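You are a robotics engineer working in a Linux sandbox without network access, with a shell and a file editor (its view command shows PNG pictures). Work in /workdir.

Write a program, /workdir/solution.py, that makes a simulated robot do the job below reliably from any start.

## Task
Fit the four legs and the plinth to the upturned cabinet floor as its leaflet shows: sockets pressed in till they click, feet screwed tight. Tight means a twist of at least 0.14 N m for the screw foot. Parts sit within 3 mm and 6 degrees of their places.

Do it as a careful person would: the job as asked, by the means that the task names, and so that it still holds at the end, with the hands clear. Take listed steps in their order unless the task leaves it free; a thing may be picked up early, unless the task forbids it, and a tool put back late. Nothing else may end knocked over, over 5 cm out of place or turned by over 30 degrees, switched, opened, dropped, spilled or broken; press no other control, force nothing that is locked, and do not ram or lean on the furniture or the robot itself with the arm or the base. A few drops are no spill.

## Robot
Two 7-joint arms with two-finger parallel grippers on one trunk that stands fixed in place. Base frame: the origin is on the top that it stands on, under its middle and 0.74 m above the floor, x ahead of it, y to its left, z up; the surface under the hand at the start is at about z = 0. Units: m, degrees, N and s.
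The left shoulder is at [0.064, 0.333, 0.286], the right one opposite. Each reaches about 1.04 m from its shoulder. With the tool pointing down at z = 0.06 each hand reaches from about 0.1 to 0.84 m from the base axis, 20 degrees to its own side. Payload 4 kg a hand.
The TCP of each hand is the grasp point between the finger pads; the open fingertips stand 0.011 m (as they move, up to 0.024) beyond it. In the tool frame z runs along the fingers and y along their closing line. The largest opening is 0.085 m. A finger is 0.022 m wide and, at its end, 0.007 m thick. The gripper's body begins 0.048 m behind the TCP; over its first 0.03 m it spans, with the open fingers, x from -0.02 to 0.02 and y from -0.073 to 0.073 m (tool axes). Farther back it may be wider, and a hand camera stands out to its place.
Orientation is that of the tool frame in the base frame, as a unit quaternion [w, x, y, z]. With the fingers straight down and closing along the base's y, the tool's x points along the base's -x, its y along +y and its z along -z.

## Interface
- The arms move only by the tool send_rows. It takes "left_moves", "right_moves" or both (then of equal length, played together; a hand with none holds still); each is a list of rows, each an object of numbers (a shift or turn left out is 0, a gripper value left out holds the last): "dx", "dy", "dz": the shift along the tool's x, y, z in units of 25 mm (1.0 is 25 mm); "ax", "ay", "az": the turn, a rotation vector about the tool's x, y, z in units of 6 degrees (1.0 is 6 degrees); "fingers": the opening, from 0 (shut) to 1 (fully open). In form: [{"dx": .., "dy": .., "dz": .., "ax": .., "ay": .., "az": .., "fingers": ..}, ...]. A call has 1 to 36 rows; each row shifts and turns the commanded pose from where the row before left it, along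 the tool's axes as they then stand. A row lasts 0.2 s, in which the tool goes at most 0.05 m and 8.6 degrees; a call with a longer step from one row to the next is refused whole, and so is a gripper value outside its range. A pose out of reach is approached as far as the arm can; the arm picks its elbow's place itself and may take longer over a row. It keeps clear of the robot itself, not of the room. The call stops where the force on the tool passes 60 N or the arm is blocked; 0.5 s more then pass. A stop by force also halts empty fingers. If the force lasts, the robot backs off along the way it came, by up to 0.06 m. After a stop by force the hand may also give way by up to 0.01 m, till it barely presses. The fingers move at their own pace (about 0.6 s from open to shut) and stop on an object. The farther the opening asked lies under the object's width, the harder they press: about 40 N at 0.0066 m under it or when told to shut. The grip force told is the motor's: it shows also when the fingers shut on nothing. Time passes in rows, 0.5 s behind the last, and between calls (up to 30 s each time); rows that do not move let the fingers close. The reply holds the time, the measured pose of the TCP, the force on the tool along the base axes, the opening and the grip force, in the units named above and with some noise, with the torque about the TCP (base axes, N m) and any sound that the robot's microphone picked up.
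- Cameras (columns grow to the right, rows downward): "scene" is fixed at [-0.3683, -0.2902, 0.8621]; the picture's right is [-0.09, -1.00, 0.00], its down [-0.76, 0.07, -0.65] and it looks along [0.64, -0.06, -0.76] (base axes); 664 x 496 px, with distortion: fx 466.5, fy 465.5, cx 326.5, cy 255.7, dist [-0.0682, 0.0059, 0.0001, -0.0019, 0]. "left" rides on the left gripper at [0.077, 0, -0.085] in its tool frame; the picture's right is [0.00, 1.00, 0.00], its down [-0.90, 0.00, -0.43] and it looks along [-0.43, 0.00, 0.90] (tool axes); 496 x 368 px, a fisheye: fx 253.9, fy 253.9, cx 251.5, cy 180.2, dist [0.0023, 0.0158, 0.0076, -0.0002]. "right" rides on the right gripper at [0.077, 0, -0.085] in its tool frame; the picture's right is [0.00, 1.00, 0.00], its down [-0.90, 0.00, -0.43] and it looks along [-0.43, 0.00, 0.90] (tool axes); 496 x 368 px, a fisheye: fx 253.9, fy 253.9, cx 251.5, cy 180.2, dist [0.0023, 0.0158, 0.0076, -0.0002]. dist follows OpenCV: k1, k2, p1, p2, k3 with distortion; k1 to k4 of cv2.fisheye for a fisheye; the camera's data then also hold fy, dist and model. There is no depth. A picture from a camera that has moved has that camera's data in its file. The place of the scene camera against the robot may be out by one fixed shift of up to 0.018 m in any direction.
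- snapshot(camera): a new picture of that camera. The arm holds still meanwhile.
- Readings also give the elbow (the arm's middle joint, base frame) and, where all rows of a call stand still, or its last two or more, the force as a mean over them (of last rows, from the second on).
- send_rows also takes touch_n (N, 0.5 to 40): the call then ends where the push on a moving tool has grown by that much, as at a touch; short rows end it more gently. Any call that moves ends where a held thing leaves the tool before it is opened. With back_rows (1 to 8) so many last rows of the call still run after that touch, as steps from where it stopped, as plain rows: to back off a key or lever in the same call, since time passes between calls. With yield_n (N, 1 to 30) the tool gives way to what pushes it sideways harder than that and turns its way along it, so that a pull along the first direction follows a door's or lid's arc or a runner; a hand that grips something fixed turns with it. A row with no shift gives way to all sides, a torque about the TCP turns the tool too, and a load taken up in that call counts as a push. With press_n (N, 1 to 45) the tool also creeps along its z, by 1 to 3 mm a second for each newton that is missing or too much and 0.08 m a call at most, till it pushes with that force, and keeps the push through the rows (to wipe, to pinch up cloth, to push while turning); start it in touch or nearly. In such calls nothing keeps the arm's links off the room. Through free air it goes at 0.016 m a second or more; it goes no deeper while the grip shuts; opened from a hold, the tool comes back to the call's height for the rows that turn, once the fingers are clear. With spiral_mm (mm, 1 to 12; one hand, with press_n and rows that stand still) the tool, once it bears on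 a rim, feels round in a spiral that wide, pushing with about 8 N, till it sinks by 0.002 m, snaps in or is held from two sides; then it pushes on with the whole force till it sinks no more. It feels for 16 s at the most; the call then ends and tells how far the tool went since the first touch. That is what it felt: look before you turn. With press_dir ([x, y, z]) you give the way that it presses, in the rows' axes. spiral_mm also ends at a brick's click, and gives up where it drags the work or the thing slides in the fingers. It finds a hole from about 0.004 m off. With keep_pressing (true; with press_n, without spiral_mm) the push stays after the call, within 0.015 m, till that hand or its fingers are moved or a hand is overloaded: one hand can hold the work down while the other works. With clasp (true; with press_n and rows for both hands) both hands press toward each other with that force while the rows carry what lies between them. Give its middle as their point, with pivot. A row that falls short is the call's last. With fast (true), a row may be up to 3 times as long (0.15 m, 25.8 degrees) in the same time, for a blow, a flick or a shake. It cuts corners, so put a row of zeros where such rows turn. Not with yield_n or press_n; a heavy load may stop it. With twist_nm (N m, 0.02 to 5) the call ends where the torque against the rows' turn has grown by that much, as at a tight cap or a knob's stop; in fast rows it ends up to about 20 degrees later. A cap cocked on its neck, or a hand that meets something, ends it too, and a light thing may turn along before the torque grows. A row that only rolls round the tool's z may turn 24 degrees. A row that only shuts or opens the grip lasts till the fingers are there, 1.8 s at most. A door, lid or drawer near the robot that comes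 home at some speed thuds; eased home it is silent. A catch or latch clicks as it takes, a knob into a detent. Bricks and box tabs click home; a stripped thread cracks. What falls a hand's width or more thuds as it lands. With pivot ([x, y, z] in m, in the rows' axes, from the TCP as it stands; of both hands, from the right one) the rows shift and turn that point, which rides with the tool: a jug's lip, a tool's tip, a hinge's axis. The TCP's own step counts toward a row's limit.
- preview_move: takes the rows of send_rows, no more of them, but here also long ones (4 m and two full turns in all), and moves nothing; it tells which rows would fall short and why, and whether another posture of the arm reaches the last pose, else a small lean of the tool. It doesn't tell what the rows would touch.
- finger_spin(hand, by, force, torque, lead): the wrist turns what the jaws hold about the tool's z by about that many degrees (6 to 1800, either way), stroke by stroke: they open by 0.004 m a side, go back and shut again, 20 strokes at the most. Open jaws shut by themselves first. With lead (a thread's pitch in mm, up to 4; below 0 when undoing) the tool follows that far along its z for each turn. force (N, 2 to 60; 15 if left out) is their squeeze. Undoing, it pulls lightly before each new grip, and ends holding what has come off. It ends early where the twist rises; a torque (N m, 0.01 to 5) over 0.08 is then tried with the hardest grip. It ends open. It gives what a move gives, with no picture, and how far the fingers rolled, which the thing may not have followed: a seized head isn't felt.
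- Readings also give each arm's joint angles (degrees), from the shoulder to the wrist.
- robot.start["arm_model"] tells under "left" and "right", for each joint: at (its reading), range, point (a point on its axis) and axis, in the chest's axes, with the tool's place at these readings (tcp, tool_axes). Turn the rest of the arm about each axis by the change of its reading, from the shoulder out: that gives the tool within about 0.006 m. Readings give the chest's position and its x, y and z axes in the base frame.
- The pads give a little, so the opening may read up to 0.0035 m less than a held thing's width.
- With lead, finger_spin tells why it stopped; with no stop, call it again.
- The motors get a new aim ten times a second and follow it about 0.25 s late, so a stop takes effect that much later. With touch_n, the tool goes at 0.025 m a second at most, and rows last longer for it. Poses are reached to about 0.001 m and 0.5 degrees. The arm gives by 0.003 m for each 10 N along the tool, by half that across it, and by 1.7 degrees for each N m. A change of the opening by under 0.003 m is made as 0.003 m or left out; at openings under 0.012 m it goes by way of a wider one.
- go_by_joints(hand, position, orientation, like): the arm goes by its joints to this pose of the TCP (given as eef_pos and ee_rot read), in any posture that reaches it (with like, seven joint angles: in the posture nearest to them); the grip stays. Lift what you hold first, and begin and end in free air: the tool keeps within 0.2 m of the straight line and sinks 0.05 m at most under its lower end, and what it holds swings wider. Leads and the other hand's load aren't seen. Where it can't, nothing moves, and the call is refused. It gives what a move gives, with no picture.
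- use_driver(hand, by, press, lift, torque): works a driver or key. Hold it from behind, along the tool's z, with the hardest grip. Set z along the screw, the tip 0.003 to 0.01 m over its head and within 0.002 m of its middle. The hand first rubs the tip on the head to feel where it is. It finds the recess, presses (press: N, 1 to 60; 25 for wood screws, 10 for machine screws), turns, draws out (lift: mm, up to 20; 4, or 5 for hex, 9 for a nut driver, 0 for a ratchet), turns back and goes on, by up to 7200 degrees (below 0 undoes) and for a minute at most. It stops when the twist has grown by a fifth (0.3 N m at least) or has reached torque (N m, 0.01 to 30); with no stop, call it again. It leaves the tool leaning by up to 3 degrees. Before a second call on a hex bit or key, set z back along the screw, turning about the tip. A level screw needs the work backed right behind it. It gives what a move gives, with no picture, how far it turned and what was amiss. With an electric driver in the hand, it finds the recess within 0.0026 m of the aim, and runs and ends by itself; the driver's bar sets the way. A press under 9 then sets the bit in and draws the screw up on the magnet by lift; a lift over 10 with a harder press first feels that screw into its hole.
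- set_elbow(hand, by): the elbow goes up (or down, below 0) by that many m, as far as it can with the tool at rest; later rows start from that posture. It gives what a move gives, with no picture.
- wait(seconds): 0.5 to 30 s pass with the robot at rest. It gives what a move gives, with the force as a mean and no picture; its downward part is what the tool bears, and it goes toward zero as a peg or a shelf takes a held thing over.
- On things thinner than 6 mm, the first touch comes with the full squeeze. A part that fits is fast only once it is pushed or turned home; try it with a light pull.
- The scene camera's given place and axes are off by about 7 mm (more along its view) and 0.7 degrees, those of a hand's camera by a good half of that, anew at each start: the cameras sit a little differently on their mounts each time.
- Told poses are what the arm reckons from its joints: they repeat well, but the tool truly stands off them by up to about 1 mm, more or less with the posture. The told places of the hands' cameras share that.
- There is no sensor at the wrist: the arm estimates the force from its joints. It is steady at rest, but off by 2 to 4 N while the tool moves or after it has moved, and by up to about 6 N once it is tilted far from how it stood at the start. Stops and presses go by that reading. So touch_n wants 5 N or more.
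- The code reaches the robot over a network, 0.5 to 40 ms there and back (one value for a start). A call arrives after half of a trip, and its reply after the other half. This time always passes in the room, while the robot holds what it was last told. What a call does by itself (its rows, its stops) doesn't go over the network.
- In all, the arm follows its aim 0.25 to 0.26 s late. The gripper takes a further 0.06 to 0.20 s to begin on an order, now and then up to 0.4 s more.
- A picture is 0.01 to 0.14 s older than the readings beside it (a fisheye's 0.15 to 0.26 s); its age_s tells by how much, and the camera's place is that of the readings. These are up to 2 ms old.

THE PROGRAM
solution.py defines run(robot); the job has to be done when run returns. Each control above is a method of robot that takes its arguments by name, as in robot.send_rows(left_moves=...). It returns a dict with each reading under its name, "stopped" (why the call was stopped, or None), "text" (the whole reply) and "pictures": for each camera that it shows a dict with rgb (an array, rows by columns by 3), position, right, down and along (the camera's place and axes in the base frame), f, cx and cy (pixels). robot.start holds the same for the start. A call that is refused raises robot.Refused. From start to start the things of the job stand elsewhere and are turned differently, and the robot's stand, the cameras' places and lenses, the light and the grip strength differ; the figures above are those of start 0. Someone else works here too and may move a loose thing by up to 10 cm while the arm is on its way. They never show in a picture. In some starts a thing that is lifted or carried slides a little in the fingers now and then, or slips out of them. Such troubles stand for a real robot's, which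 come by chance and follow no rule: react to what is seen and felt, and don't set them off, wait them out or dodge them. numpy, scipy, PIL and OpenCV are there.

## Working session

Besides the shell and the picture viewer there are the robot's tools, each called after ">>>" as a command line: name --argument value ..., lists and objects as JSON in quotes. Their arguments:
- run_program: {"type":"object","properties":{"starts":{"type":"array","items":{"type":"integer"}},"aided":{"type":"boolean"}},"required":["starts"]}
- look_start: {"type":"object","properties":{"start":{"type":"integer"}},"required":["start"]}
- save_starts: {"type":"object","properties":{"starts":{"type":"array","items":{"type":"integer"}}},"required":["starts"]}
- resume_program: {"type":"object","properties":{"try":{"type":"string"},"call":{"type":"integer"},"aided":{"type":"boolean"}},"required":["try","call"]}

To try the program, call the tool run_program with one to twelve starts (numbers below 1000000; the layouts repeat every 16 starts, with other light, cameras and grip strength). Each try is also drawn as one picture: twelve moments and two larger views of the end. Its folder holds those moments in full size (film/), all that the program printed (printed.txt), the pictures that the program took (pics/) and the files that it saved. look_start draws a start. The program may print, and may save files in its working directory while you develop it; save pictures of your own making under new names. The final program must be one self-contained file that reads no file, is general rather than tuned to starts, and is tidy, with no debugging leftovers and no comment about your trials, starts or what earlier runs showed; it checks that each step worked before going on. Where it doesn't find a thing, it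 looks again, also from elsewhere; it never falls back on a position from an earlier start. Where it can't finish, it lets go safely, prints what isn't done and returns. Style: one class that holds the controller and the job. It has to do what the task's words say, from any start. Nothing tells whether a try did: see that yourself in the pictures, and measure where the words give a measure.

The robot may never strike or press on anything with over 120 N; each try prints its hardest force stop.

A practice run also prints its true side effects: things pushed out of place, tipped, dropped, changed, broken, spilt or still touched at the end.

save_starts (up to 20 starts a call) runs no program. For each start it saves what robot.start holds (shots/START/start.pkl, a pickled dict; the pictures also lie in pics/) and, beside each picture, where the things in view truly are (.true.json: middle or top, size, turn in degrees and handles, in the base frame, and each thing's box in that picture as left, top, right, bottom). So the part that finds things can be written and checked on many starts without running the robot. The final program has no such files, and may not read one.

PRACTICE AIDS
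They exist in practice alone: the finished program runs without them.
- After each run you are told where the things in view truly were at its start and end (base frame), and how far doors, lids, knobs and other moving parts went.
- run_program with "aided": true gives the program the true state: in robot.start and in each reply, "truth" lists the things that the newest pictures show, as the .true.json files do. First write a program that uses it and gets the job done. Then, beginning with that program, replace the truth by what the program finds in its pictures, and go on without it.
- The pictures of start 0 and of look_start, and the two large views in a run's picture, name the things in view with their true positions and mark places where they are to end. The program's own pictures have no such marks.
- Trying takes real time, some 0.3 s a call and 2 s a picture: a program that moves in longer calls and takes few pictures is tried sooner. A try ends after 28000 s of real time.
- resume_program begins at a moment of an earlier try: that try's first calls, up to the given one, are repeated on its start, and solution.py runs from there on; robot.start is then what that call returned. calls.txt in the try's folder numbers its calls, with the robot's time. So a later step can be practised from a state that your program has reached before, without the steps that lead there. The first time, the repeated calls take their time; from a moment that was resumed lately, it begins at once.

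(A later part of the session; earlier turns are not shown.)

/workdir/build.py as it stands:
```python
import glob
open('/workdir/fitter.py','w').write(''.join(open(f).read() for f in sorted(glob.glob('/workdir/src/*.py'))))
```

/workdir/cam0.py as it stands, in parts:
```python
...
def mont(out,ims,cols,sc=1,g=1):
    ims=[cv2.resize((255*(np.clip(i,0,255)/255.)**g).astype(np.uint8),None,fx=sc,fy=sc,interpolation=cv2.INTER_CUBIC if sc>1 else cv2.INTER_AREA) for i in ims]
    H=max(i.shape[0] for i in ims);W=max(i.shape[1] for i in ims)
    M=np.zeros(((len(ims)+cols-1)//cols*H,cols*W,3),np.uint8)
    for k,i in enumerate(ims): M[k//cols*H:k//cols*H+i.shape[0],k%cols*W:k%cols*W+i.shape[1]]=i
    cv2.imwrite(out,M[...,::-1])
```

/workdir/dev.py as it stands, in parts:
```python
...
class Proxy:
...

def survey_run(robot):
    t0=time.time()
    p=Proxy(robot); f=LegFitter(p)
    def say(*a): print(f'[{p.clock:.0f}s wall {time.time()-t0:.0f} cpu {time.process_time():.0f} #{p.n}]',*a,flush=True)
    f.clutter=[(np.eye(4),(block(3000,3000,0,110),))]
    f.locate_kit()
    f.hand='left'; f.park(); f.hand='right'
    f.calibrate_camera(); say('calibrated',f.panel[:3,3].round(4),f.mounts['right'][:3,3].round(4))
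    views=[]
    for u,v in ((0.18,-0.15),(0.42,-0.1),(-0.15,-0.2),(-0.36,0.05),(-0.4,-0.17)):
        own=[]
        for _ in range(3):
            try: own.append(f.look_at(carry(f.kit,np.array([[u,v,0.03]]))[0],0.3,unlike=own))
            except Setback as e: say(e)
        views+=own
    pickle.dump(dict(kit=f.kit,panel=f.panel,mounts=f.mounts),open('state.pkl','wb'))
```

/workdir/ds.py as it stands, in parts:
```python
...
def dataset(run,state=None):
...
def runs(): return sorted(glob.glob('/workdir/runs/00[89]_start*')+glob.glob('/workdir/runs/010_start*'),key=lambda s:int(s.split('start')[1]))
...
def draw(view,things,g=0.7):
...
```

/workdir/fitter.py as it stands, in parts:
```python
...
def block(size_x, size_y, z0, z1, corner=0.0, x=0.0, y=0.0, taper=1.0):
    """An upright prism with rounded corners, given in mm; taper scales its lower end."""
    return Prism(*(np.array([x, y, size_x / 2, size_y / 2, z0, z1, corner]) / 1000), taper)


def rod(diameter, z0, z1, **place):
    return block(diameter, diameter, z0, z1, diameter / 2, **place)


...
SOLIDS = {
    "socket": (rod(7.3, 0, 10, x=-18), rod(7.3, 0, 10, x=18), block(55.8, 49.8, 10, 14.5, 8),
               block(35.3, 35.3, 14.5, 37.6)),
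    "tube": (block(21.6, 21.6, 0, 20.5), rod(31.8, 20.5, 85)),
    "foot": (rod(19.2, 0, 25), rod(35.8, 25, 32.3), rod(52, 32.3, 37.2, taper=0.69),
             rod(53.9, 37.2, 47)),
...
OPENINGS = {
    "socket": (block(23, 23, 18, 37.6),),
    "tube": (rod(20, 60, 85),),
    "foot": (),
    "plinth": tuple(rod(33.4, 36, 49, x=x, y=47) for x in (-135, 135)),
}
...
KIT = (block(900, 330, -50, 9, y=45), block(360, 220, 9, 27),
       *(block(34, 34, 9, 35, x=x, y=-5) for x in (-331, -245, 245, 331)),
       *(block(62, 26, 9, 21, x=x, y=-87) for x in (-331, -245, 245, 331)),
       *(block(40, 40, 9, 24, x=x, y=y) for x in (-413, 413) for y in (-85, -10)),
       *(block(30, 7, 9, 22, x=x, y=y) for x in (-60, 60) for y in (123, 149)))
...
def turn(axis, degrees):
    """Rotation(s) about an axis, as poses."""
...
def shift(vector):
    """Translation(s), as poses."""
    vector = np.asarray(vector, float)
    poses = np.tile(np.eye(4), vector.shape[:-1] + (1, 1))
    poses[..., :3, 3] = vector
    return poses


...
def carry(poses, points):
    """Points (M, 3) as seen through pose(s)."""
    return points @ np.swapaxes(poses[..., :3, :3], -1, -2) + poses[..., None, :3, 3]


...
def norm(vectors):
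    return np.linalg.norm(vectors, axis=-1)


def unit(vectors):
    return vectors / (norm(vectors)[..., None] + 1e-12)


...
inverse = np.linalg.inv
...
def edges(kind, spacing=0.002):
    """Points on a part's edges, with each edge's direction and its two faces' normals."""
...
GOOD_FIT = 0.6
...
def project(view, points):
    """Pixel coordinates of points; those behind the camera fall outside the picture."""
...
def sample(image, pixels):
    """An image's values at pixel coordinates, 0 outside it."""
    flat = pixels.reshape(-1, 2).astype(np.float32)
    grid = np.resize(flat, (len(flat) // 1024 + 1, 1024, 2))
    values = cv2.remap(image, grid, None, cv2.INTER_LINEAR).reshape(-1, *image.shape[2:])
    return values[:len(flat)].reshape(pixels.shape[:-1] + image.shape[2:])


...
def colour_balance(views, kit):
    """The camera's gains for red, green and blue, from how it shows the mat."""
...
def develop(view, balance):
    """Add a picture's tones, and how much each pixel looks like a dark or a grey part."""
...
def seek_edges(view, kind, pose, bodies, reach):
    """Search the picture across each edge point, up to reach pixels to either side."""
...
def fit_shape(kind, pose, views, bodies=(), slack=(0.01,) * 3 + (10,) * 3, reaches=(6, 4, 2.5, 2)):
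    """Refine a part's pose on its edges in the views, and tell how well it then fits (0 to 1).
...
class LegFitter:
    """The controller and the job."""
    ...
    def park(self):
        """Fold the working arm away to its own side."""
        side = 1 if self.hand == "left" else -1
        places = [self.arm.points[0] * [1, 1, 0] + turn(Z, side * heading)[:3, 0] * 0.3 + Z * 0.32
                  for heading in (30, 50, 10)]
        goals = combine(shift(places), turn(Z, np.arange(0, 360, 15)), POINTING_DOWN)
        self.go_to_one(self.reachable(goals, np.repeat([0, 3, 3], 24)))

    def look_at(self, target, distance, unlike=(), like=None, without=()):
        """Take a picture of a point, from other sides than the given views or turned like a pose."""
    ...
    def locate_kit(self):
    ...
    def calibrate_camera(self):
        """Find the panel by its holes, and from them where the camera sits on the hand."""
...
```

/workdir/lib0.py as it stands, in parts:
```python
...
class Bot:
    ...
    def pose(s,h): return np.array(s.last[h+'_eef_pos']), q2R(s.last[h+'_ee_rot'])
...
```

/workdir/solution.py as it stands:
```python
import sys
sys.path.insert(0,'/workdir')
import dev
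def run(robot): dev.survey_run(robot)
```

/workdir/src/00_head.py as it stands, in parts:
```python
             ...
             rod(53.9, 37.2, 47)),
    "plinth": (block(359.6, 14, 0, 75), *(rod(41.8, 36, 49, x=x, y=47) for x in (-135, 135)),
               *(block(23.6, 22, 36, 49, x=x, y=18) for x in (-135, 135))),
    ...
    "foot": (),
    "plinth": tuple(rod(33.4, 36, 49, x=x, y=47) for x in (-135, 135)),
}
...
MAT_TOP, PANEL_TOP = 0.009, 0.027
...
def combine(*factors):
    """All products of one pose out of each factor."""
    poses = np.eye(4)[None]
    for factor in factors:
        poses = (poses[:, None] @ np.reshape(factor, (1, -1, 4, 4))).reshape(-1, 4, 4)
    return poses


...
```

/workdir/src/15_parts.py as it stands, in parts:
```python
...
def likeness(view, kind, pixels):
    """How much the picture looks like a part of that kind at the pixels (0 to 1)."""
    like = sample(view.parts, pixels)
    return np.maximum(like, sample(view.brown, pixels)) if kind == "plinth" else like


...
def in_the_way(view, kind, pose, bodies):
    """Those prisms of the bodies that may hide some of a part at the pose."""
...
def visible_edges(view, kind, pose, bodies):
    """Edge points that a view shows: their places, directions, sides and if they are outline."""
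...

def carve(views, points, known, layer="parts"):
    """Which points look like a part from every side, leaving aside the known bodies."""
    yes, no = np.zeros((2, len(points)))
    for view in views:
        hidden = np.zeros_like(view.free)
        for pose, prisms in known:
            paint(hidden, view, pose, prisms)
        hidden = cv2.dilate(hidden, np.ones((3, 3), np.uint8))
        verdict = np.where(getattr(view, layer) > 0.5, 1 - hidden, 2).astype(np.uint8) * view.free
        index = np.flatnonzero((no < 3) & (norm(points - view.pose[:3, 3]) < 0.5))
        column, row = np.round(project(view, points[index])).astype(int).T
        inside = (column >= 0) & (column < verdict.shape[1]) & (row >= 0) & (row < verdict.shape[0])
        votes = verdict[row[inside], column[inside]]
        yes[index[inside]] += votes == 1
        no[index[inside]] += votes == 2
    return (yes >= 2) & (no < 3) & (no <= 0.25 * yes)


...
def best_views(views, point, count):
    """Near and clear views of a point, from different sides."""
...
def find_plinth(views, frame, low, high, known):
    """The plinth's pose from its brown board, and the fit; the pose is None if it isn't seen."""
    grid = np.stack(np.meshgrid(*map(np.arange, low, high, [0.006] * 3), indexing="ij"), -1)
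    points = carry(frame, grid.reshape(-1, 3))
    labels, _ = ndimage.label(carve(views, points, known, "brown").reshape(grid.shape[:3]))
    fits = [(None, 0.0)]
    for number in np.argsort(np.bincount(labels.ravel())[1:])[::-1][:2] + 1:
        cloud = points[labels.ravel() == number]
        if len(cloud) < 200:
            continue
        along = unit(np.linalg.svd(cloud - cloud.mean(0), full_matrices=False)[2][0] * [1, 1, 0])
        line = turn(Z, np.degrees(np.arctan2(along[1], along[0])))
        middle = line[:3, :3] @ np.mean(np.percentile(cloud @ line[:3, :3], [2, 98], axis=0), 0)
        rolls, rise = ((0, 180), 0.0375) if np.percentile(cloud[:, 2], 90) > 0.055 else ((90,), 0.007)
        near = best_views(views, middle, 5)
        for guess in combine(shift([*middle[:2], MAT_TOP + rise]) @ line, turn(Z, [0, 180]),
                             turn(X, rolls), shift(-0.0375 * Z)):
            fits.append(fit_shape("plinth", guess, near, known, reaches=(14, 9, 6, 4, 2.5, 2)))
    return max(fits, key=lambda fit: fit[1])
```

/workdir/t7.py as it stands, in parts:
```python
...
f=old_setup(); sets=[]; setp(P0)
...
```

View /workdir/v/a.png

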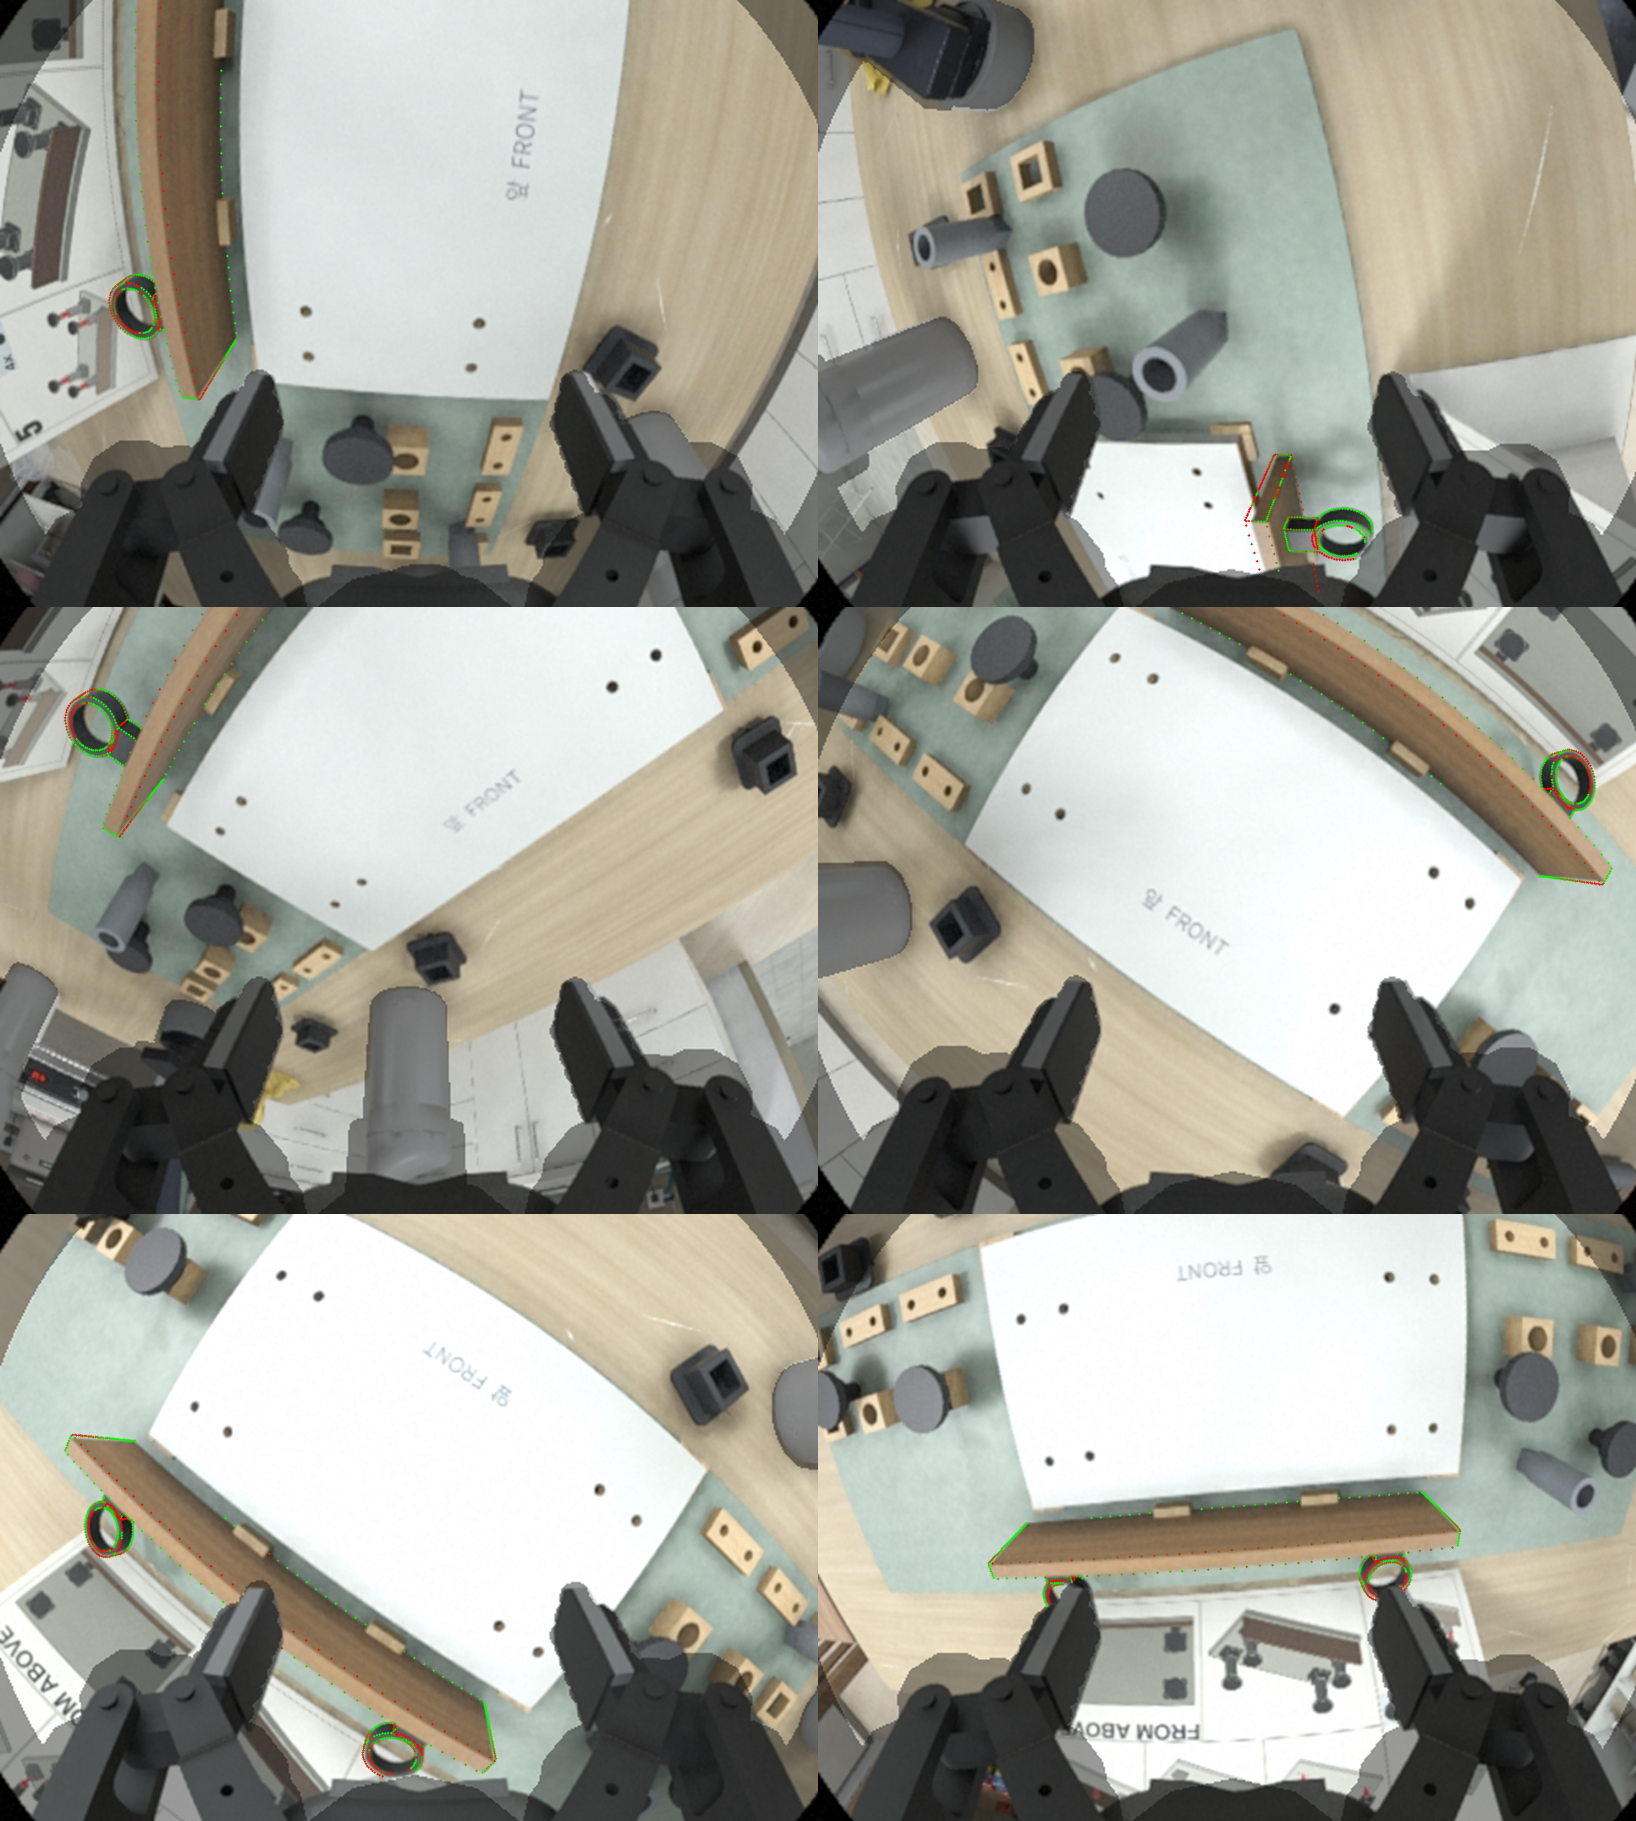

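```bash
cd /workdir && cat >> dev.py <<'E'

def plinth_run(robot):
    p=Proxy(robot); f=LegFitter(p)
    f.clutter=[(np.eye(4),(block(3000,3000,0,95),))]
    f.locate_kit()
    f.hand='left'; f.park(); f.hand='right'
    f.calibrate_camera()
    for u in (-.135,.135):
        own=[]
        for _ in range(7):
            try: own.append(f.look_at(carry(f.kit,np.array([[u,.165,0.06]]))[0],0.17,unlike=own))
            except Setback as e: print(e)
    pickle.dump(dict(kit=f.kit,panel=f.panel,mounts=f.mounts),open('state.pkl','wb'))
E
sed -i 's/survey_run/plinth_run/' solution.py; cat t7.py
```

```text
from ds import *
import sys
from cam0 import mont
kind=sys.argv[1]
def setp(p):
    if kind=='socket':
        SOLIDS[kind]=(rod(p['peg'],0,p['z1'],x=-18),rod(p['peg'],0,p['z1'],x=18),block(p['L'],p['W'],p['z1'],p['z2'],p['r']),block(p['c'],p['c'],p['z2'],p['h'])); OPENINGS[kind]=(block(p['o'],p['o'],18,p['h']),)
    if kind=='tube':
        SOLIDS[kind]=(block(p['s'],p['s'],0,p['z1']),rod(p['d'],p['z1'],p['h'])); OPENINGS[kind]=(rod(p['o'],60,p['h']),)
    if kind=='foot':
        SOLIDS[kind]=(rod(p['s'],0,p['z1']),rod(p['c'],p['z1'],p['z2']),rod(p['k'],p['z2'],p['z3'],taper=p['c']/p['k']),rod(p['d'],p['z3'],p['h']))
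    if kind=='plinth':
        t=p['t']; a=p['y']-p['od']/2+2
        SOLIDS[kind]=(block(p['L'],t,0,p['h']),*(rod(p['od'],p['z1'],p['z2'],x=x,y=p['y']) for x in(-135,135)),*(block(p['w'],a-t/2,p['z1'],p['z2'],x=x,y=(a+t/2)/2) for x in(-135,135))); OPENINGS[kind]=tuple(rod(p['id'],p['z1'],p['z2'],x=x,y=p['y']) for x in(-135,135))
    edges.cache_clear()
P0={'socket':dict(peg=7,z1=10,z2=14.5,L=56,W=50,r=7.9,c=35.2,h=38,o=23),'tube':dict(s=22,z1=20,d=32,h=85,o=20),
 'foot':dict(s=19,z1=24,c=35,z2=32,k=52,z3=37,d=54,h=47),'plinth':dict(L=360,t=14,h=75,y=47,od=41.6,id=33.4,z1=35.6,z2=49,w=23.5)}[kind]
f=old_setup(); sets=[]; setp(P0)
if kind=='plinth':
    _,V=old_views('006_start0',['p0','p1','p2','p3'],f); V=[develop(v,f.bal) for v in V]
    sets.append([V,f.kit@shift([0,.137,.009]),[]])
else:
    _,V=old_views('006_start0',[{'socket':'s','tube':'u','foot':'f'}[kind]+a for a in('0','45','90')],f)
    for v,n in zip(V,('0','45','90')):
        develop(v,f.bal); d=pickle.load(open('runs/006_start0/snap_'+{'socket':'s','tube':'u','foot':'f'}[kind]+n+'.pkl','rb')); f.readings.update(d)
        t=min([t for t in v.truth if KN.get(t['name'])==kind],key=lambda t:norm(f.tool('right')[:3,3]-t['centre']))
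        T=f.tool('right')@POINTING_DOWN; T[:3,3]=t['centre']; T=T@shift(-Z*H[kind]/2)
        sp=hand_spheres(f.opening('right')); v.free=v.free&unhidden(v,carry(f.tool('right'),sp[:,:3]),sp[:,3]+.001)
        P,q=max([fit_shape(kind,T@turn(Z,a)@shift(Z*dz),[v],[],slack=(.003,)*3+(1,1,3),reaches=(8,6,4,2)) for a in (0,90) for dz in (-.004,0,.004)],key=lambda r:r[1]); print(n,v.hand,q); sets.append([[v],P,[]])
    for run in runs():
        g,V,T=dataset(run)
        if run.endswith('t2'): g.kit=g.kit@shift([0,-.025,0])
        b=colour_balance(V,g.kit)
        for v in V: develop(v,b)
        for t in T:
            if KN.get(t['name'])==kind and t['tilt']<2 and t['centre'][0]>.4 and len(sets)<17:
                k,P=true_pose(t); sets.append([best_views(V,P[:3,3]+.02*Z,5),P,[(g.kit,KIT)]])
def score(p,keep=False):
    setp(p); out=[]
    for s in sets:
        P,q=fit_shape(kind,s[1],s[0],s[2],reaches=(4,2.5,2) if keep else (2,))
        if keep: s[1]=P
        ms=[seek_edges(v,P,visible_edges(v,kind,P,s[2]),2) for v in s[0]]; num=den=0
        for m in ms:
            w=m.across*m.weight[:,None]; sl=np.linalg.solve(w.T@m.across+4*np.eye(2),w.T@m.offset)
            num+=(m.weight*np.exp(-((m.offset-m.across@sl)/.7)**2)).sum(); den+=m.weight.sum()
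        out.append(num/den)
    return np.mean(out)
p=dict(P0)
for st in (.7,.5,.3):
    base=score(p,True); base=score(p)
    for k in p:
        a,b=score({**p,k:p[k]-st}),score({**p,k:p[k]+st}); c=2*base-a-b
        d=np.clip(st*(b-a)/(2*c),-1.5*st,1.5*st) if c>0 else st*np.sign(b-a)
        n=score({**p,k:p[k]+d})
        if n>base: p[k]=round(float(p[k]+d),2); base=n
    print(kind,round(base,3),p,flush=True)
setp(p)
if kind!='plinth': mont(f'v/{kind}.png',[crop(s[0][0],kind,s[1],.05,500) for s in sets[:3]],3,1)
else: mont(f'v/{kind}.png',[draw(v,[(kind,sets[0][1])],.55) for v in sets[0][0]],2,.6); print((inverse(f.kit)@sets[0][1])[:3,3])
```

>>> run_program --starts '[0,5]' --aided true

```text
start 0: the program ran to its end; ended at 107 s after 71 calls; force stops 0; side effects: none; picture: runs/011_start0/film.png
truly, at the start (base frame, m): leg tube middle [0.087, 0.048, 0.043], turned -23.0 degrees; leg tube middle [0.649, -0.699, 0.052], turned -45.0 degrees; leg tube middle [0.207, -0.192, 0.052], turned -145.0 degrees; leg tube middle [0.549, -0.72, 0.043], turned 134.0 degrees; plinth board middle [0.535, -0.229, 0.047], turned -45.0 degrees; leg socket middle [-0.028, -0.146, 0.019], turned 53.0 degrees; leg socket middle [0.455, -0.644, 0.019], turned -70.0 degrees; leg socket middle [0.109, -0.116, 0.031], turned -85.0 degrees; leg socket middle [0.614, -0.757, 0.019], turned -161.0 degrees; screw foot middle [0.14, -0.267, 0.024], turned 50.0 degrees; screw foot middle [0.587, -0.523, 0.035], turned -45.0 degrees; screw foot middle [0.298, -0.064, 0.033], turned -125.0 degrees; screw foot middle [0.674, -0.622, 0.031], turned 157.0 degrees; cabinet floor panel middle [0.417, -0.347, 0.018], turned -45.0 degrees; leg leaflet middle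 [0.643, -0.121, 0.133], turned -45.0 degrees; leg kit board middle [0.449, -0.315, 0.018], turned -45.0 degrees
truly, at the end (base frame, m): leg tube middle [0.087, 0.048, 0.043], turned -23.0 degrees; leg tube middle [0.649, -0.699, 0.052], turned -45.0 degrees; leg tube middle [0.207, -0.192, 0.052], turned -145.0 degrees; leg tube middle [0.549, -0.72, 0.043], turned 134.0 degrees; plinth board middle [0.535, -0.229, 0.047], turned -45.0 degrees; leg socket middle [-0.028, -0.146, 0.019], turned 53.0 degrees; leg socket middle [0.455, -0.644, 0.019], turned -70.0 degrees; leg socket middle [0.109, -0.116, 0.031], turned -85.0 degrees; leg socket middle [0.614, -0.757, 0.019], turned -161.0 degrees; screw foot middle [0.14, -0.267, 0.024], turned 50.0 degrees; screw foot middle [0.587, -0.523, 0.035], turned -45.0 degrees; screw foot middle [0.298, -0.064, 0.033], turned -125.0 degrees; screw foot middle [0.674, -0.622, 0.031], turned 157.0 degrees; leg leaflet middle [0.643, -0.121, 0.133], turned -45.0 degrees; leg kit board middle [0.449, -0.315, 0.018], turned -45.0 degrees; cabinet floor panel middle [0.417, -0.347, 0.018], turned -45.0 degrees

start 5: the program ran to its end; ended at 120 s after 70 calls; force stops 0; side effects: none; picture: runs/011_start5/film.png
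truly, at the start (base frame, m): leg tube middle [0.043, -0.229, 0.043], turned 164.0 degrees; leg tube middle [0.77, -0.725, 0.016], turned 41.0 degrees; leg tube middle [0.354, -0.059, 0.052], turned -131.0 degrees; leg tube middle [0.573, -0.695, 0.043], turned 93.0 degrees; plinth board middle [0.564, -0.195, 0.047], turned 135.0 degrees; leg socket middle [0.156, -0.242, 0.019], turned 66.0 degrees; leg socket middle [0.406, -0.498, 0.019], turned 175.0 degrees; leg socket middle [0.156, -0.138, 0.03], turned -45.0 degrees; leg socket middle [0.629, -0.641, 0.028], turned -9.0 degrees; screw foot middle [0.218, -0.305, 0.024], turned -26.0 degrees; screw foot middle [0.655, -0.75, 0.024], turned -107.0 degrees; screw foot middle [0.25, -0.112, 0.033], turned -115.0 degrees; screw foot middle [0.66, -0.518, 0.033], turned -116.0 degrees; leg leaflet middle [0.678, -0.086, 0.133], turned -45.0 degrees; cabinet floor panel middle [0.453, -0.311, 0.018], turned -45.0 degrees; leg kit board middle [0.484, -0.279, 0.018], turned -45.0 degrees
truly, at the end (base frame, m): leg tube middle [0.043, -0.229, 0.043], turned 164.0 degrees; leg tube middle [0.77, -0.725, 0.016], turned 41.0 degrees; leg tube middle [0.354, -0.059, 0.052], turned -131.0 degrees; leg tube middle [0.573, -0.695, 0.043], turned 93.0 degrees; plinth board middle [0.564, -0.195, 0.047], turned 135.0 degrees; leg socket middle [0.156, -0.242, 0.019], turned 66.0 degrees; leg socket middle [0.406, -0.498, 0.019], turned 175.0 degrees; leg socket middle [0.156, -0.138, 0.03], turned -45.0 degrees; leg socket middle [0.629, -0.641, 0.028], turned -9.0 degrees; screw foot middle [0.218, -0.305, 0.024], turned -26.0 degrees; screw foot middle [0.655, -0.75, 0.024], turned -107.0 degrees; screw foot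 middle [0.25, -0.112, 0.033], turned -115.0 degrees; screw foot middle [0.66, -0.518, 0.033], turned -116.0 degrees; leg kit board middle [0.484, -0.279, 0.018], turned -45.0 degrees; cabinet floor panel middle [0.453, -0.311, 0.018], turned -45.0 degrees; leg leaflet middle [0.678, -0.086, 0.133], turned -45.0 degrees
```

```bash
cd /workdir && cat > t10.py <<'E'
from ds import *
from cam0 import mont
f,V,T=dataset('runs/011_start0'); b=colour_balance(V,f.kit)
for v in V: develop(v,b)
P=f.kit@shift([0,.137,.009])
F,q=fit_shape('plinth',P,V[6:],[(f.kit,KIT)],slack=(.02,.01,.001,1,.5,3)); print(q,(inverse(f.kit)@F).round(4))
ims=[]
for i,v in enumerate(V[6:]):
    c=carry(F,np.array([[-.145 if i<7 else .145,.025,.045]]))[0]
    im=draw(v,[('plinth',F)],.6); px=(project(v,c[None])[0]*3).astype(int); R=int(.065/norm(c-v.pose[:3,3])*254*3)
    im=cv2.copyMakeBorder(im,2000,2000,2000,2000,0)[px[1]+2000-R:px[1]+2000+R,px[0]+2000-R:px[0]+2000+R]
    ims.append(cv2.resize(im,(520,520),interpolation=cv2.INTER_AREA))
mont('v/a.png',ims[:6]+ims[7:10],3,1)
E
python3 t10.py
```

```text
0.5604739867788114 [[ 1.000e+00  1.700e-03  1.000e-04  2.000e-04]
 [-1.700e-03  1.000e+00 -2.400e-03  1.363e-01]
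 [-1.000e-04  2.400e-03  1.000e+00  9.700e-03]
 [ 0.000e+00  0.000e+00  0.000e+00  1.000e+00]]
```

View /workdir/v/a.png

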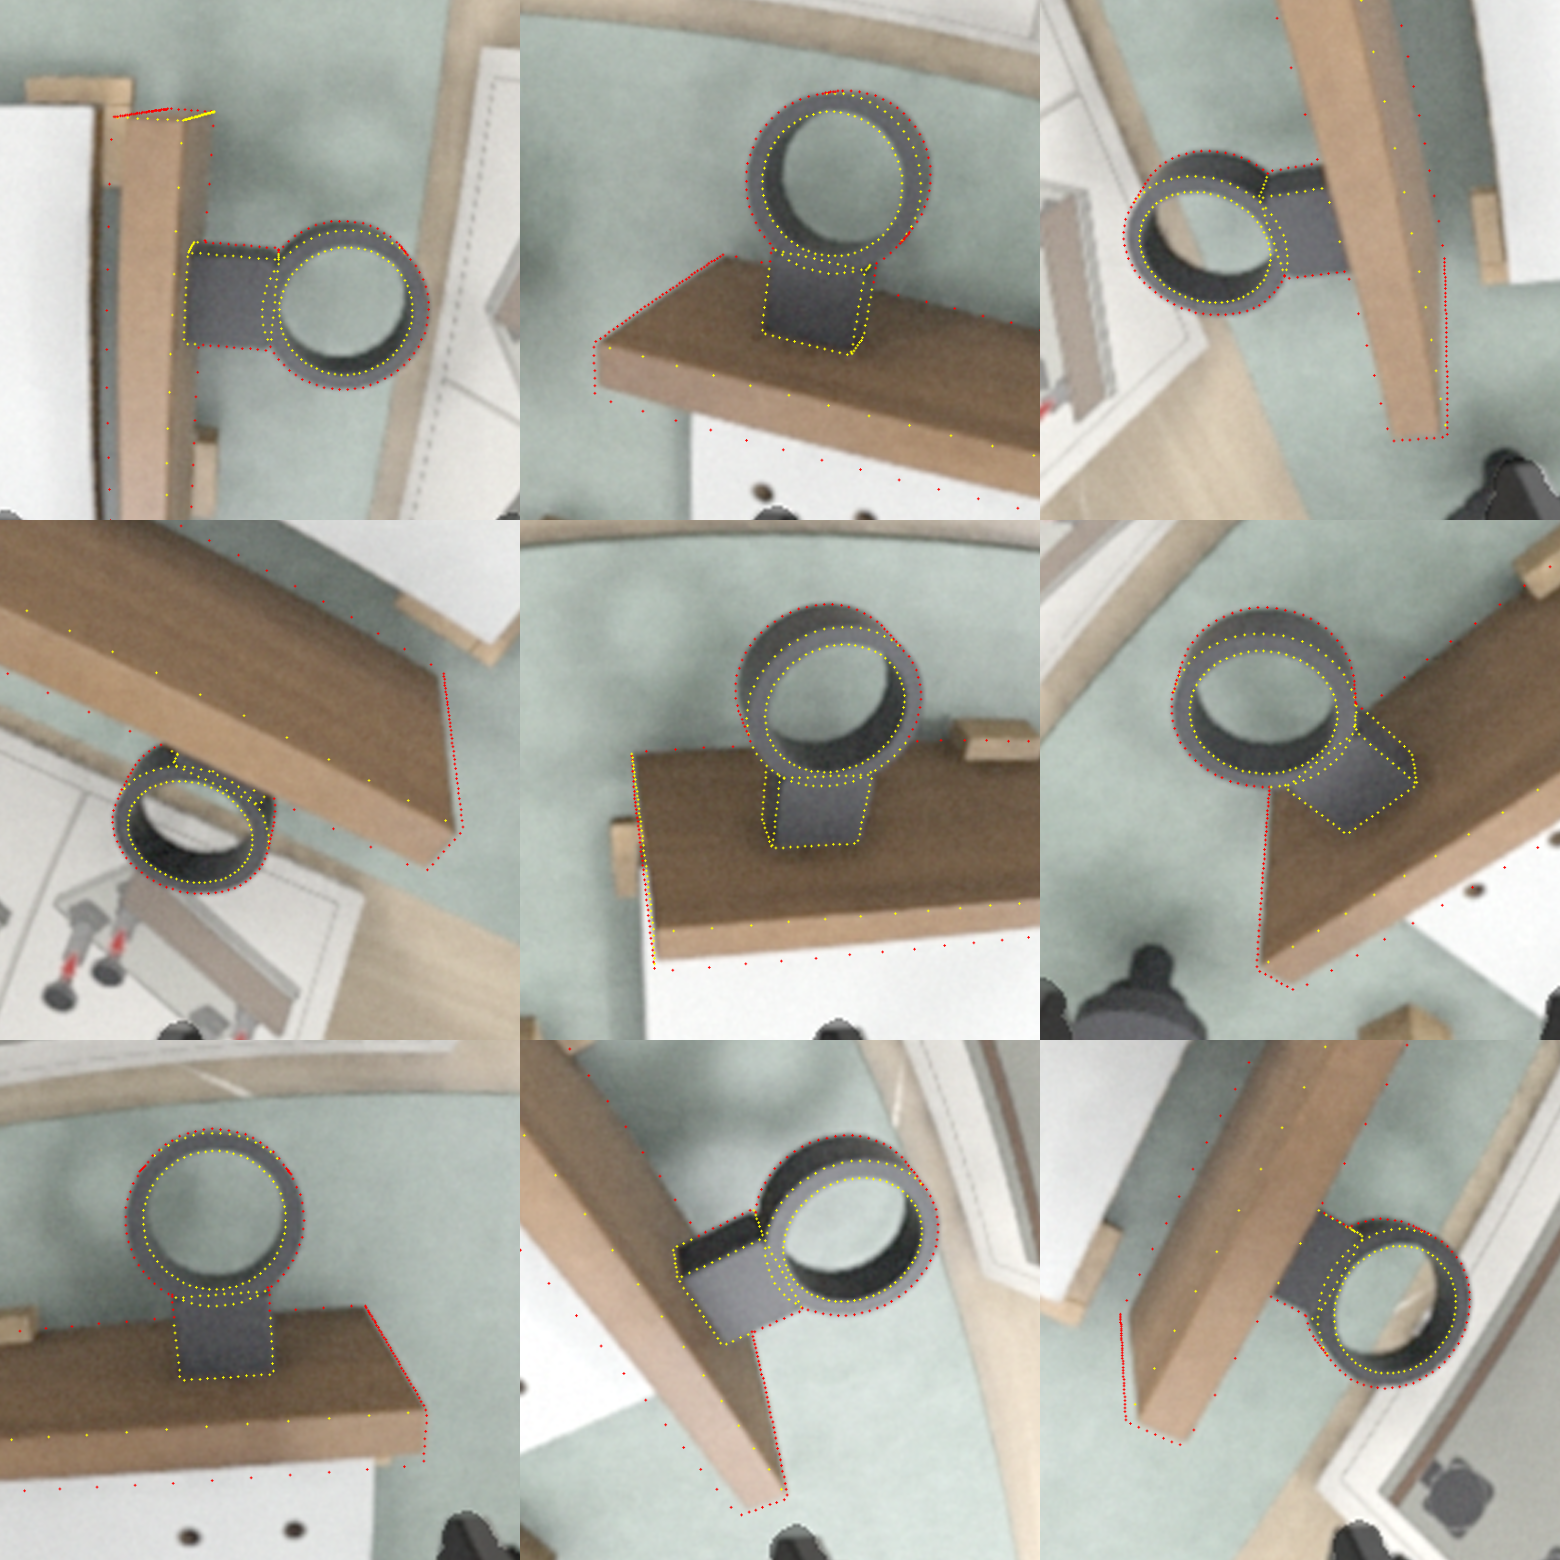

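```bash
cd /workdir && cat > t11.py <<'E'
from ds import *
kind='plinth'
def setp(p):
    t=p['t']; a=p['y']-p['od']/2+2
    SOLIDS[kind]=(block(p['L'],t,0,p['h']),*(rod(p['od'],p['z1'],p['z2'],x=x,y=p['y']) for x in(-p['x'],p['x'])),*(block(p['w'],a-t/2,p['z1'],p['z2'],x=x,y=(a+t/2)/2) for x in(-p['x'],p['x']))); OPENINGS[kind]=tuple(rod(p['id'],p['z1'],p['z2'],x=x,y=p['y']) for x in(-p['x'],p['x']))
    edges.cache_clear()
p=dict(L=359.6,t=12,h=75,y=46,od=41.8,id=33.4,z1=36,z2=49,w=23.6,x=135); setp(p)
sets=[]
for run,P in (('runs/011_start0',shift([0,.137,.009])),('runs/011_start5',shift([-.003,.189,.009])@turn(Z,180))):
    f,V,T=dataset(run); b=colour_balance(V,f.kit)
    for v in V: develop(v,b)
    sets.append([V[6:],f.kit@P,[(f.kit,KIT)],f.kit])
def score(p,keep=False):
    setp(p); out=[]
    for s in sets:
        P,q=fit_shape(kind,s[1],s[0],s[2],reaches=(4,2.5,2) if keep else (2,))
        if keep: s[1]=P; print(q,(inverse(s[3])@P)[:3,3].round(4),(inverse(s[3])@P)[:3,2].round(4))
        ms=[seek_edges(v,kind,P,[],2) for v in s[0]]; num=den=0
        for m in ms:
            w=m.across*m.weight[:,None]; sl=np.linalg.solve(w.T@m.across+4*np.eye(2),w.T@m.offset)
            num+=(m.weight*np.exp(-((m.offset-m.across@sl)/.7)**2)).sum(); den+=m.weight.sum()
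        out.append(num/den)
    return np.mean(out)
for st in (.7,.5,.3):
    base=score(p,True); base=score(p)
    for k in p:
        a,b=score({**p,k:p[k]-st}),score({**p,k:p[k]+st}); c=2*base-a-b
        d=np.clip(st*(b-a)/(2*c),-1.5*st,1.5*st) if c>0 else st*np.sign(b-a)
        n=score({**p,k:p[k]+d})
        if n>base: p[k]=round(float(p[k]+d),2); base=n
    print(kind,round(base,3),p,flush=True)
score(p,True)
E
time python3 t11.py
```

```text
0.6675355812554578 [0.0002 0.1375 0.0095] [ 3.0e-04 -5.6e-03  1.0e+00]
0.6306905054366573 [-0.004   0.1906  0.0092] [2.0e-04 3.2e-03 1.0e+00]
plinth 0.741 {'L': 359.05, 't': 11.39, 'h': 73.95, 'y': 46, 'od': 41.8, 'id': 33.28, 'z1': 35.92, 'z2': 49.06, 'w': 23.38, 'x': 135}
0.7294641145250812 [0.0002 0.1373 0.0098] [-1.0e-04 -1.1e-03  1.0e+00]
0.6431968499163826 [-0.0041  0.1911  0.0095] [ 0.     -0.0027  1.    ]
plinth 0.747 {'L': 359.6, 't': 11.52, 'h': 73.99, 'y': 46, 'od': 41.8, 'id': 33.28, 'z1': 35.92, 'z2': 49.06, 'w': 23.38, 'x': 135.08}
0.7312302770198672 [0.0002 0.1373 0.0097] [-0.     -0.0012  1.    ]
0.6486085087047868 [-0.0041  0.191   0.0095] [ 1.e-04 -2.e-03  1.e+00]
plinth 0.75 {'L': 359.63, 't': 11.55, 'h': 73.99, 'y': 46.01, 'od': 41.8, 'id': 33.28, 'z1': 35.92, 'z2': 49.14, 'w': 23.37, 'x': 135.08}
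0.731781202276973 [0.0002 0.1373 0.0097] [ 0.e+00 -8.e-04  1.e+00]
0.6469108096748583 [-0.0041  0.191   0.0094] [ 1.0e-04 -2.3e-03  1.0e+00]
real	0m29.580s
user	0m51.283s
sys	0m0.150s
```

```bash
cd /workdir && python3 - <<'E'
p='src/00_head.py'; s=open(p).read()
old=s[s.index('    "plinth": (block(359.6'):s.index('}\nOPENINGS')]
s=s.replace(old,'''    "plinth": (block(359.6, 11.6, 0, 74.6), *(rod(41.8, 36.5, 49.7, x=x, y=46) for x in (-135, 135)),
               *(block(23.4, 21.4, 36.5, 49.7, x=x, y=16.5) for x in (-135, 135))),
''')
s=s.replace('tuple(rod(33.4, 36, 49, x=x, y=47)','tuple(rod(33.3, 36.5, 49.7, x=x, y=46)')
open(p,'w').write(s)
p='src/15_parts.py'; s=open(p).read()
old=s[s.index("        rolls, rise = "):]
new='''        ends = middle + np.outer([-0.15, 0.15], along)
        near = list({id(view): view for end in ends for view in best_views(views, end, 3)}.values())
        floor = PANEL_TOP if np.percentile(cloud[:, 2], 98) > 0.098 else MAT_TOP
        for guess in combine(shift([*middle[:2], floor]) @ line, turn(Z, [0, 180]),
                             shift(np.outer([0, -0.018, 0.018, -0.036, 0.036], X))):
            fits.append(fit_shape("plinth", guess, near, known, (0.02, 0.01, 0.003, 1, 0.5, 3),
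                                  (14, 9, 6, 4, 2.5, 2)))
    return max(fits, key=lambda fit: fit[1])
'''
s=s.replace(old,new)
open(p,'w').write(s)
E
python3 build.py; cat > t9.py <<'E'
from ds import *
import sys,time
for run in runs():
    f,V,T=dataset(run)
    if run.endswith('t2'): f.kit=f.panel=f.kit@shift([0,-.025,0])
    b=colour_balance(V,f.kit)
    for v in V: develop(v,b)
    t0=time.time()
    PP,q=find_plinth(V,f.kit,(-.66,-.4,.012),(.66,.24,.11),[(f.kit,KIT)]); K=inverse(f.kit)@PP
    print(run[-8:],'plinth q %.2f'%q,K[:3,3].round(4),K[:3,0].round(3),K[:3,2].round(3),round(time.time()-t0,1))
E
python3 t9.py
```

```text
8_start0 plinth q 0.27 [0.0103 0.1365 0.0228] [0.999 0.047 0.026] [-0.028  0.042  0.999] 2.5
9_start1 plinth q 0.19 [0.0096 0.1431 0.0285] [1.    0.001 0.004] [-0.004  0.046  0.999] 2.9
9_start2 plinth q 0.29 [0.0029 0.1362 0.0232] [0.999 0.017 0.035] [-0.037  0.098  0.995] 2.5
9_start3 plinth q 0.25 [0.0066 0.1417 0.0265] [ 1.    -0.    -0.008] [0.008 0.047 0.999] 2.8
9_start4 plinth q 0.30 [0.0064 0.1417 0.0244] [0.996 0.053 0.075] [-0.077  0.035  0.996] 2.7
8_start5 plinth q 0.33 [0.0007 0.1905 0.0162] [-0.999 -0.029 -0.029] [-0.03   0.026  0.999] 2.7
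9_start6 plinth q 0.31 [0.0068 0.138  0.0224] [0.998 0.019 0.061] [-0.061  0.024  0.998] 3.1
9_start7 plinth q 0.27 [-0.0014  0.1369  0.0311] [ 1.    -0.008  0.022] [-0.021  0.035  0.999] 2.9
9_start8 plinth q 0.28 [0.0082 0.1358 0.0243] [0.998 0.037 0.044] [-0.047  0.059  0.997] 3.1
0_start9 plinth q 0.30 [0.002  0.1356 0.0233] [0.999 0.006 0.036] [-0.036  0.055  0.998] 3.0
_start10 plinth q 0.19 [0.0064 0.1462 0.0256] [ 1.    -0.029 -0.   ] [0.001 0.022 1.   ] 3.1
_start11 plinth q 0.33 [0.0049 0.1344 0.021 ] [0.999 0.006 0.045] [-0.046  0.045  0.998] 3.0
_start12 plinth q 0.34 [0.0286 0.1459 0.0198] [0.996 0.069 0.056] [-0.06   0.052  0.997] 2.7
_start13 plinth q 0.23 [0.0008 0.1364 0.0317] [1.    0.003 0.013] [-0.013  0.045  0.999] 2.2
_start14 plinth q 0.31 [0.0038 0.1415 0.0186] [0.998 0.047 0.046] [-0.049  0.046  0.998] 2.8
_start15 plinth q 0.33 [0.004  0.1443 0.0175] [0.997 0.064 0.038] [-0.041  0.041  0.998] 2.8
```

```bash
cd /workdir && python3 - <<'E'
p='src/15_parts.py'; s=open(p).read()
old=s[s.index("        floor = PANEL_TOP if"):]
new='''        for guess in combine(shift([[*middle[:2], z] for z in (MAT_TOP, PANEL_TOP)]) @ line,
                             turn(Z, [0, 180]), shift(np.outer([0, -2, 2, -1, 1], 0.018 * X))):
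            fits.append(fit_shape("plinth", guess, near, known, (0.02, 0.01, 3e-4, 0.1, 0.1, 3),
                                  (14, 9, 6, 4, 2.5, 2)))
            if fits[-1][1] > GOOD_FIT:
                break
    return max(fits, key=lambda fit: fit[1])
'''
s=s.replace(old,new)
open(p,'w').write(s)
E
python3 build.py; python3 t9.py
```

```text
8_start0 plinth q 0.71 [0.0004 0.1373 0.0089] [ 1.     0.002 -0.001] [ 0.001 -0.001  1.   ] 2.4
9_start1 plinth q 0.43 [0.0011 0.1422 0.0091] [0.999 0.034 0.002] [-0.002 -0.     1.   ] 5.2
9_start2 plinth q 0.38 [0.0008 0.1419 0.0089] [1.    0.03  0.001] [-0.001 -0.     1.   ] 4.6
9_start3 plinth q 0.63 [0.0005 0.1374 0.0091] [ 1.     0.001 -0.003] [ 0.003 -0.     1.   ] 1.9
9_start4 plinth q 0.50 [-0.0002  0.1396  0.0089] [1.    0.018 0.002] [-0.002 -0.001  1.   ] 5.2
8_start5 plinth q 0.68 [-0.0034  0.1912  0.009 ] [-1.    -0.008 -0.   ] [-0.    -0.001  1.   ] 2.9
9_start6 plinth q 0.75 [0.0003 0.1371 0.0092] [ 1.     0.002 -0.001] [0.001 0.    1.   ] 2.4
9_start7 plinth q 0.38 [0.0014 0.1425 0.0093] [0.999 0.037 0.   ] [-0.  0.  1.] 4.8
9_start8 plinth q 0.77 [0.0002 0.1372 0.0091] [ 1.     0.002 -0.002] [ 0.002 -0.001  1.   ] 2.6
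0_start9 plinth q 0.65 [0.0005 0.1377 0.0094] [1.    0.005 0.   ] [-0. -0.  1.] 2.2
_start10 plinth q 0.34 [-0.0013  0.1438  0.0087] [ 0.999 -0.042 -0.001] [0.001 0.    1.   ] 4.8
_start11 plinth q 0.77 [-1.000e-04  1.372e-01  8.900e-03] [ 1.     0.001 -0.001] [ 0.001 -0.     1.   ] 1.7
_start12 plinth q 0.36 [0.027  0.1467 0.0093] [0.998 0.067 0.001] [-0.001 -0.001  1.   ] 4.8
_start13 plinth q 0.70 [-1.000e-04  1.371e-01  9.400e-03] [ 1.     0.002 -0.   ] [0. 0. 1.] 1.3
_start14 plinth q 0.67 [-1.00e-04  1.37e-01  9.20e-03] [ 1.     0.003 -0.001] [ 0.001 -0.     1.   ] 2.2
_start15 plinth q 0.44 [0.0014 0.1421 0.0095] [0.999 0.036 0.   ] [-0. -0.  1.] 4.7
```

```bash
cd /workdir && python3 - <<'E'
p='src/15_parts.py'; s=open(p).read()
old=s[s.index("        for guess in combine(shift([[*middle[:2], z]"):]
new='''        changes = combine(turn(Z, np.arange(-7, 7.1, 1)), shift(np.outer(np.arange(-6, 7), 0.008 * X)),
                          shift(np.outer(np.arange(-7, 8), 0.003 * Y)))
        for guess in combine(shift([[*middle[:2], z] for z in (MAT_TOP, PANEL_TOP)]) @ line,
                             turn(Z, [0, 180])):
            guess = sweep("plinth", guess, changes, near, known)
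            fits.append(fit_shape("plinth", guess, near, known, (0.02, 0.01, 3e-4, 0.1, 0.1, 3)))
            if fits[-1][1] > GOOD_FIT:
                break
    return max(fits, key=lambda fit: fit[1])
'''
s=s.replace(old,new)
s=s.replace('''def carve(views''','''def sweep(kind, pose, changes, views, bodies):
    """Of many poses near a given one, that whose outline best divides part from ground."""
    poses, merit = pose @ changes, np.zeros(len(changes))
    for view in views:
        points, directions, sides, outline = visible_edges(
            view, kind, pose, in_the_way(view, kind, pose, bodies))
        across = unit(np.cross(directions, points - carry(inverse(pose), view.pose[None, :3, 3])))
        across *= np.sign((across * sides).sum(1))[:, None]
        picked = np.flatnonzero(outline)[::outline.sum() // 70 + 1]
        for side in (-1, 1):
            pixels = project(view, carry(poses, (points + side * 0.0025 * across)[picked]))
            merit -= side * ((likeness(view, kind, pixels) - 0.5) * sample(view.free, pixels)).sum(1)
    return poses[merit.argmax()]


def carve(views''')
open(p,'w').write(s)
E
python3 build.py; python3 t9.py
```

```text
8_start0 plinth q 0.72 [1.000e-04 1.373e-01 8.800e-03] [ 1.     0.001 -0.001] [ 0.001 -0.     1.   ] 1.0
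9_start1 plinth q 0.75 [-1.000e-04  1.371e-01  9.100e-03] [ 1.    -0.001  0.001] [-0.001 -0.001  1.   ] 0.9
9_start2 plinth q 0.75 [0.0002 0.1371 0.0093] [ 1.     0.001 -0.   ] [0. 0. 1.] 0.8
9_start3 plinth q 0.63 [0.0005 0.1374 0.0091] [ 1.     0.001 -0.003] [ 0.003 -0.     1.   ] 0.9
9_start4 plinth q 0.78 [-0.0004  0.137   0.0094] [1.    0.001 0.001] [-0.001 -0.     1.   ] 0.9
8_start5 plinth q 0.68 [-0.0034  0.1912  0.009 ] [-1.    -0.008 -0.   ] [-0.    -0.001  1.   ] 1.1
9_start6 plinth q 0.76 [0.0003 0.1371 0.0092] [ 1.     0.003 -0.001] [0.001 0.    1.   ] 1.0
9_start7 plinth q 0.71 [-0.0002  0.1374  0.0091] [ 1.    -0.    -0.001] [ 0.001 -0.     1.   ] 0.9
9_start8 plinth q 0.77 [0.0002 0.1372 0.0091] [ 1.     0.002 -0.002] [ 0.002 -0.001  1.   ] 1.0
0_start9 plinth q 0.71 [0.0003 0.1373 0.009 ] [ 1.     0.001 -0.003] [ 0.003 -0.001  1.   ] 0.9
_start10 plinth q 0.74 [-0.0005  0.137   0.0091] [1.    0.    0.001] [-0.001  0.001  1.   ] 0.9
_start11 plinth q 0.77 [-1.000e-04  1.372e-01  8.900e-03] [ 1.     0.001 -0.001] [ 0.001 -0.     1.   ] 0.9
_start12 plinth q 0.76 [0.0238 0.1372 0.0092] [ 1.    -0.005  0.001] [-0.001 -0.001  1.   ] 0.9
_start13 plinth q 0.70 [-1.000e-04  1.371e-01  9.400e-03] [ 1.     0.002 -0.   ] [0. 0. 1.] 0.7
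_start14 plinth q 0.67 [-1.000e-04  1.371e-01  9.100e-03] [ 1.     0.002 -0.001] [ 0.001 -0.     1.   ] 0.9
_start15 plinth q 0.77 [0.     0.1372 0.0093] [ 1.     0.001 -0.003] [ 0.003 -0.001  1.   ] 0.9
```

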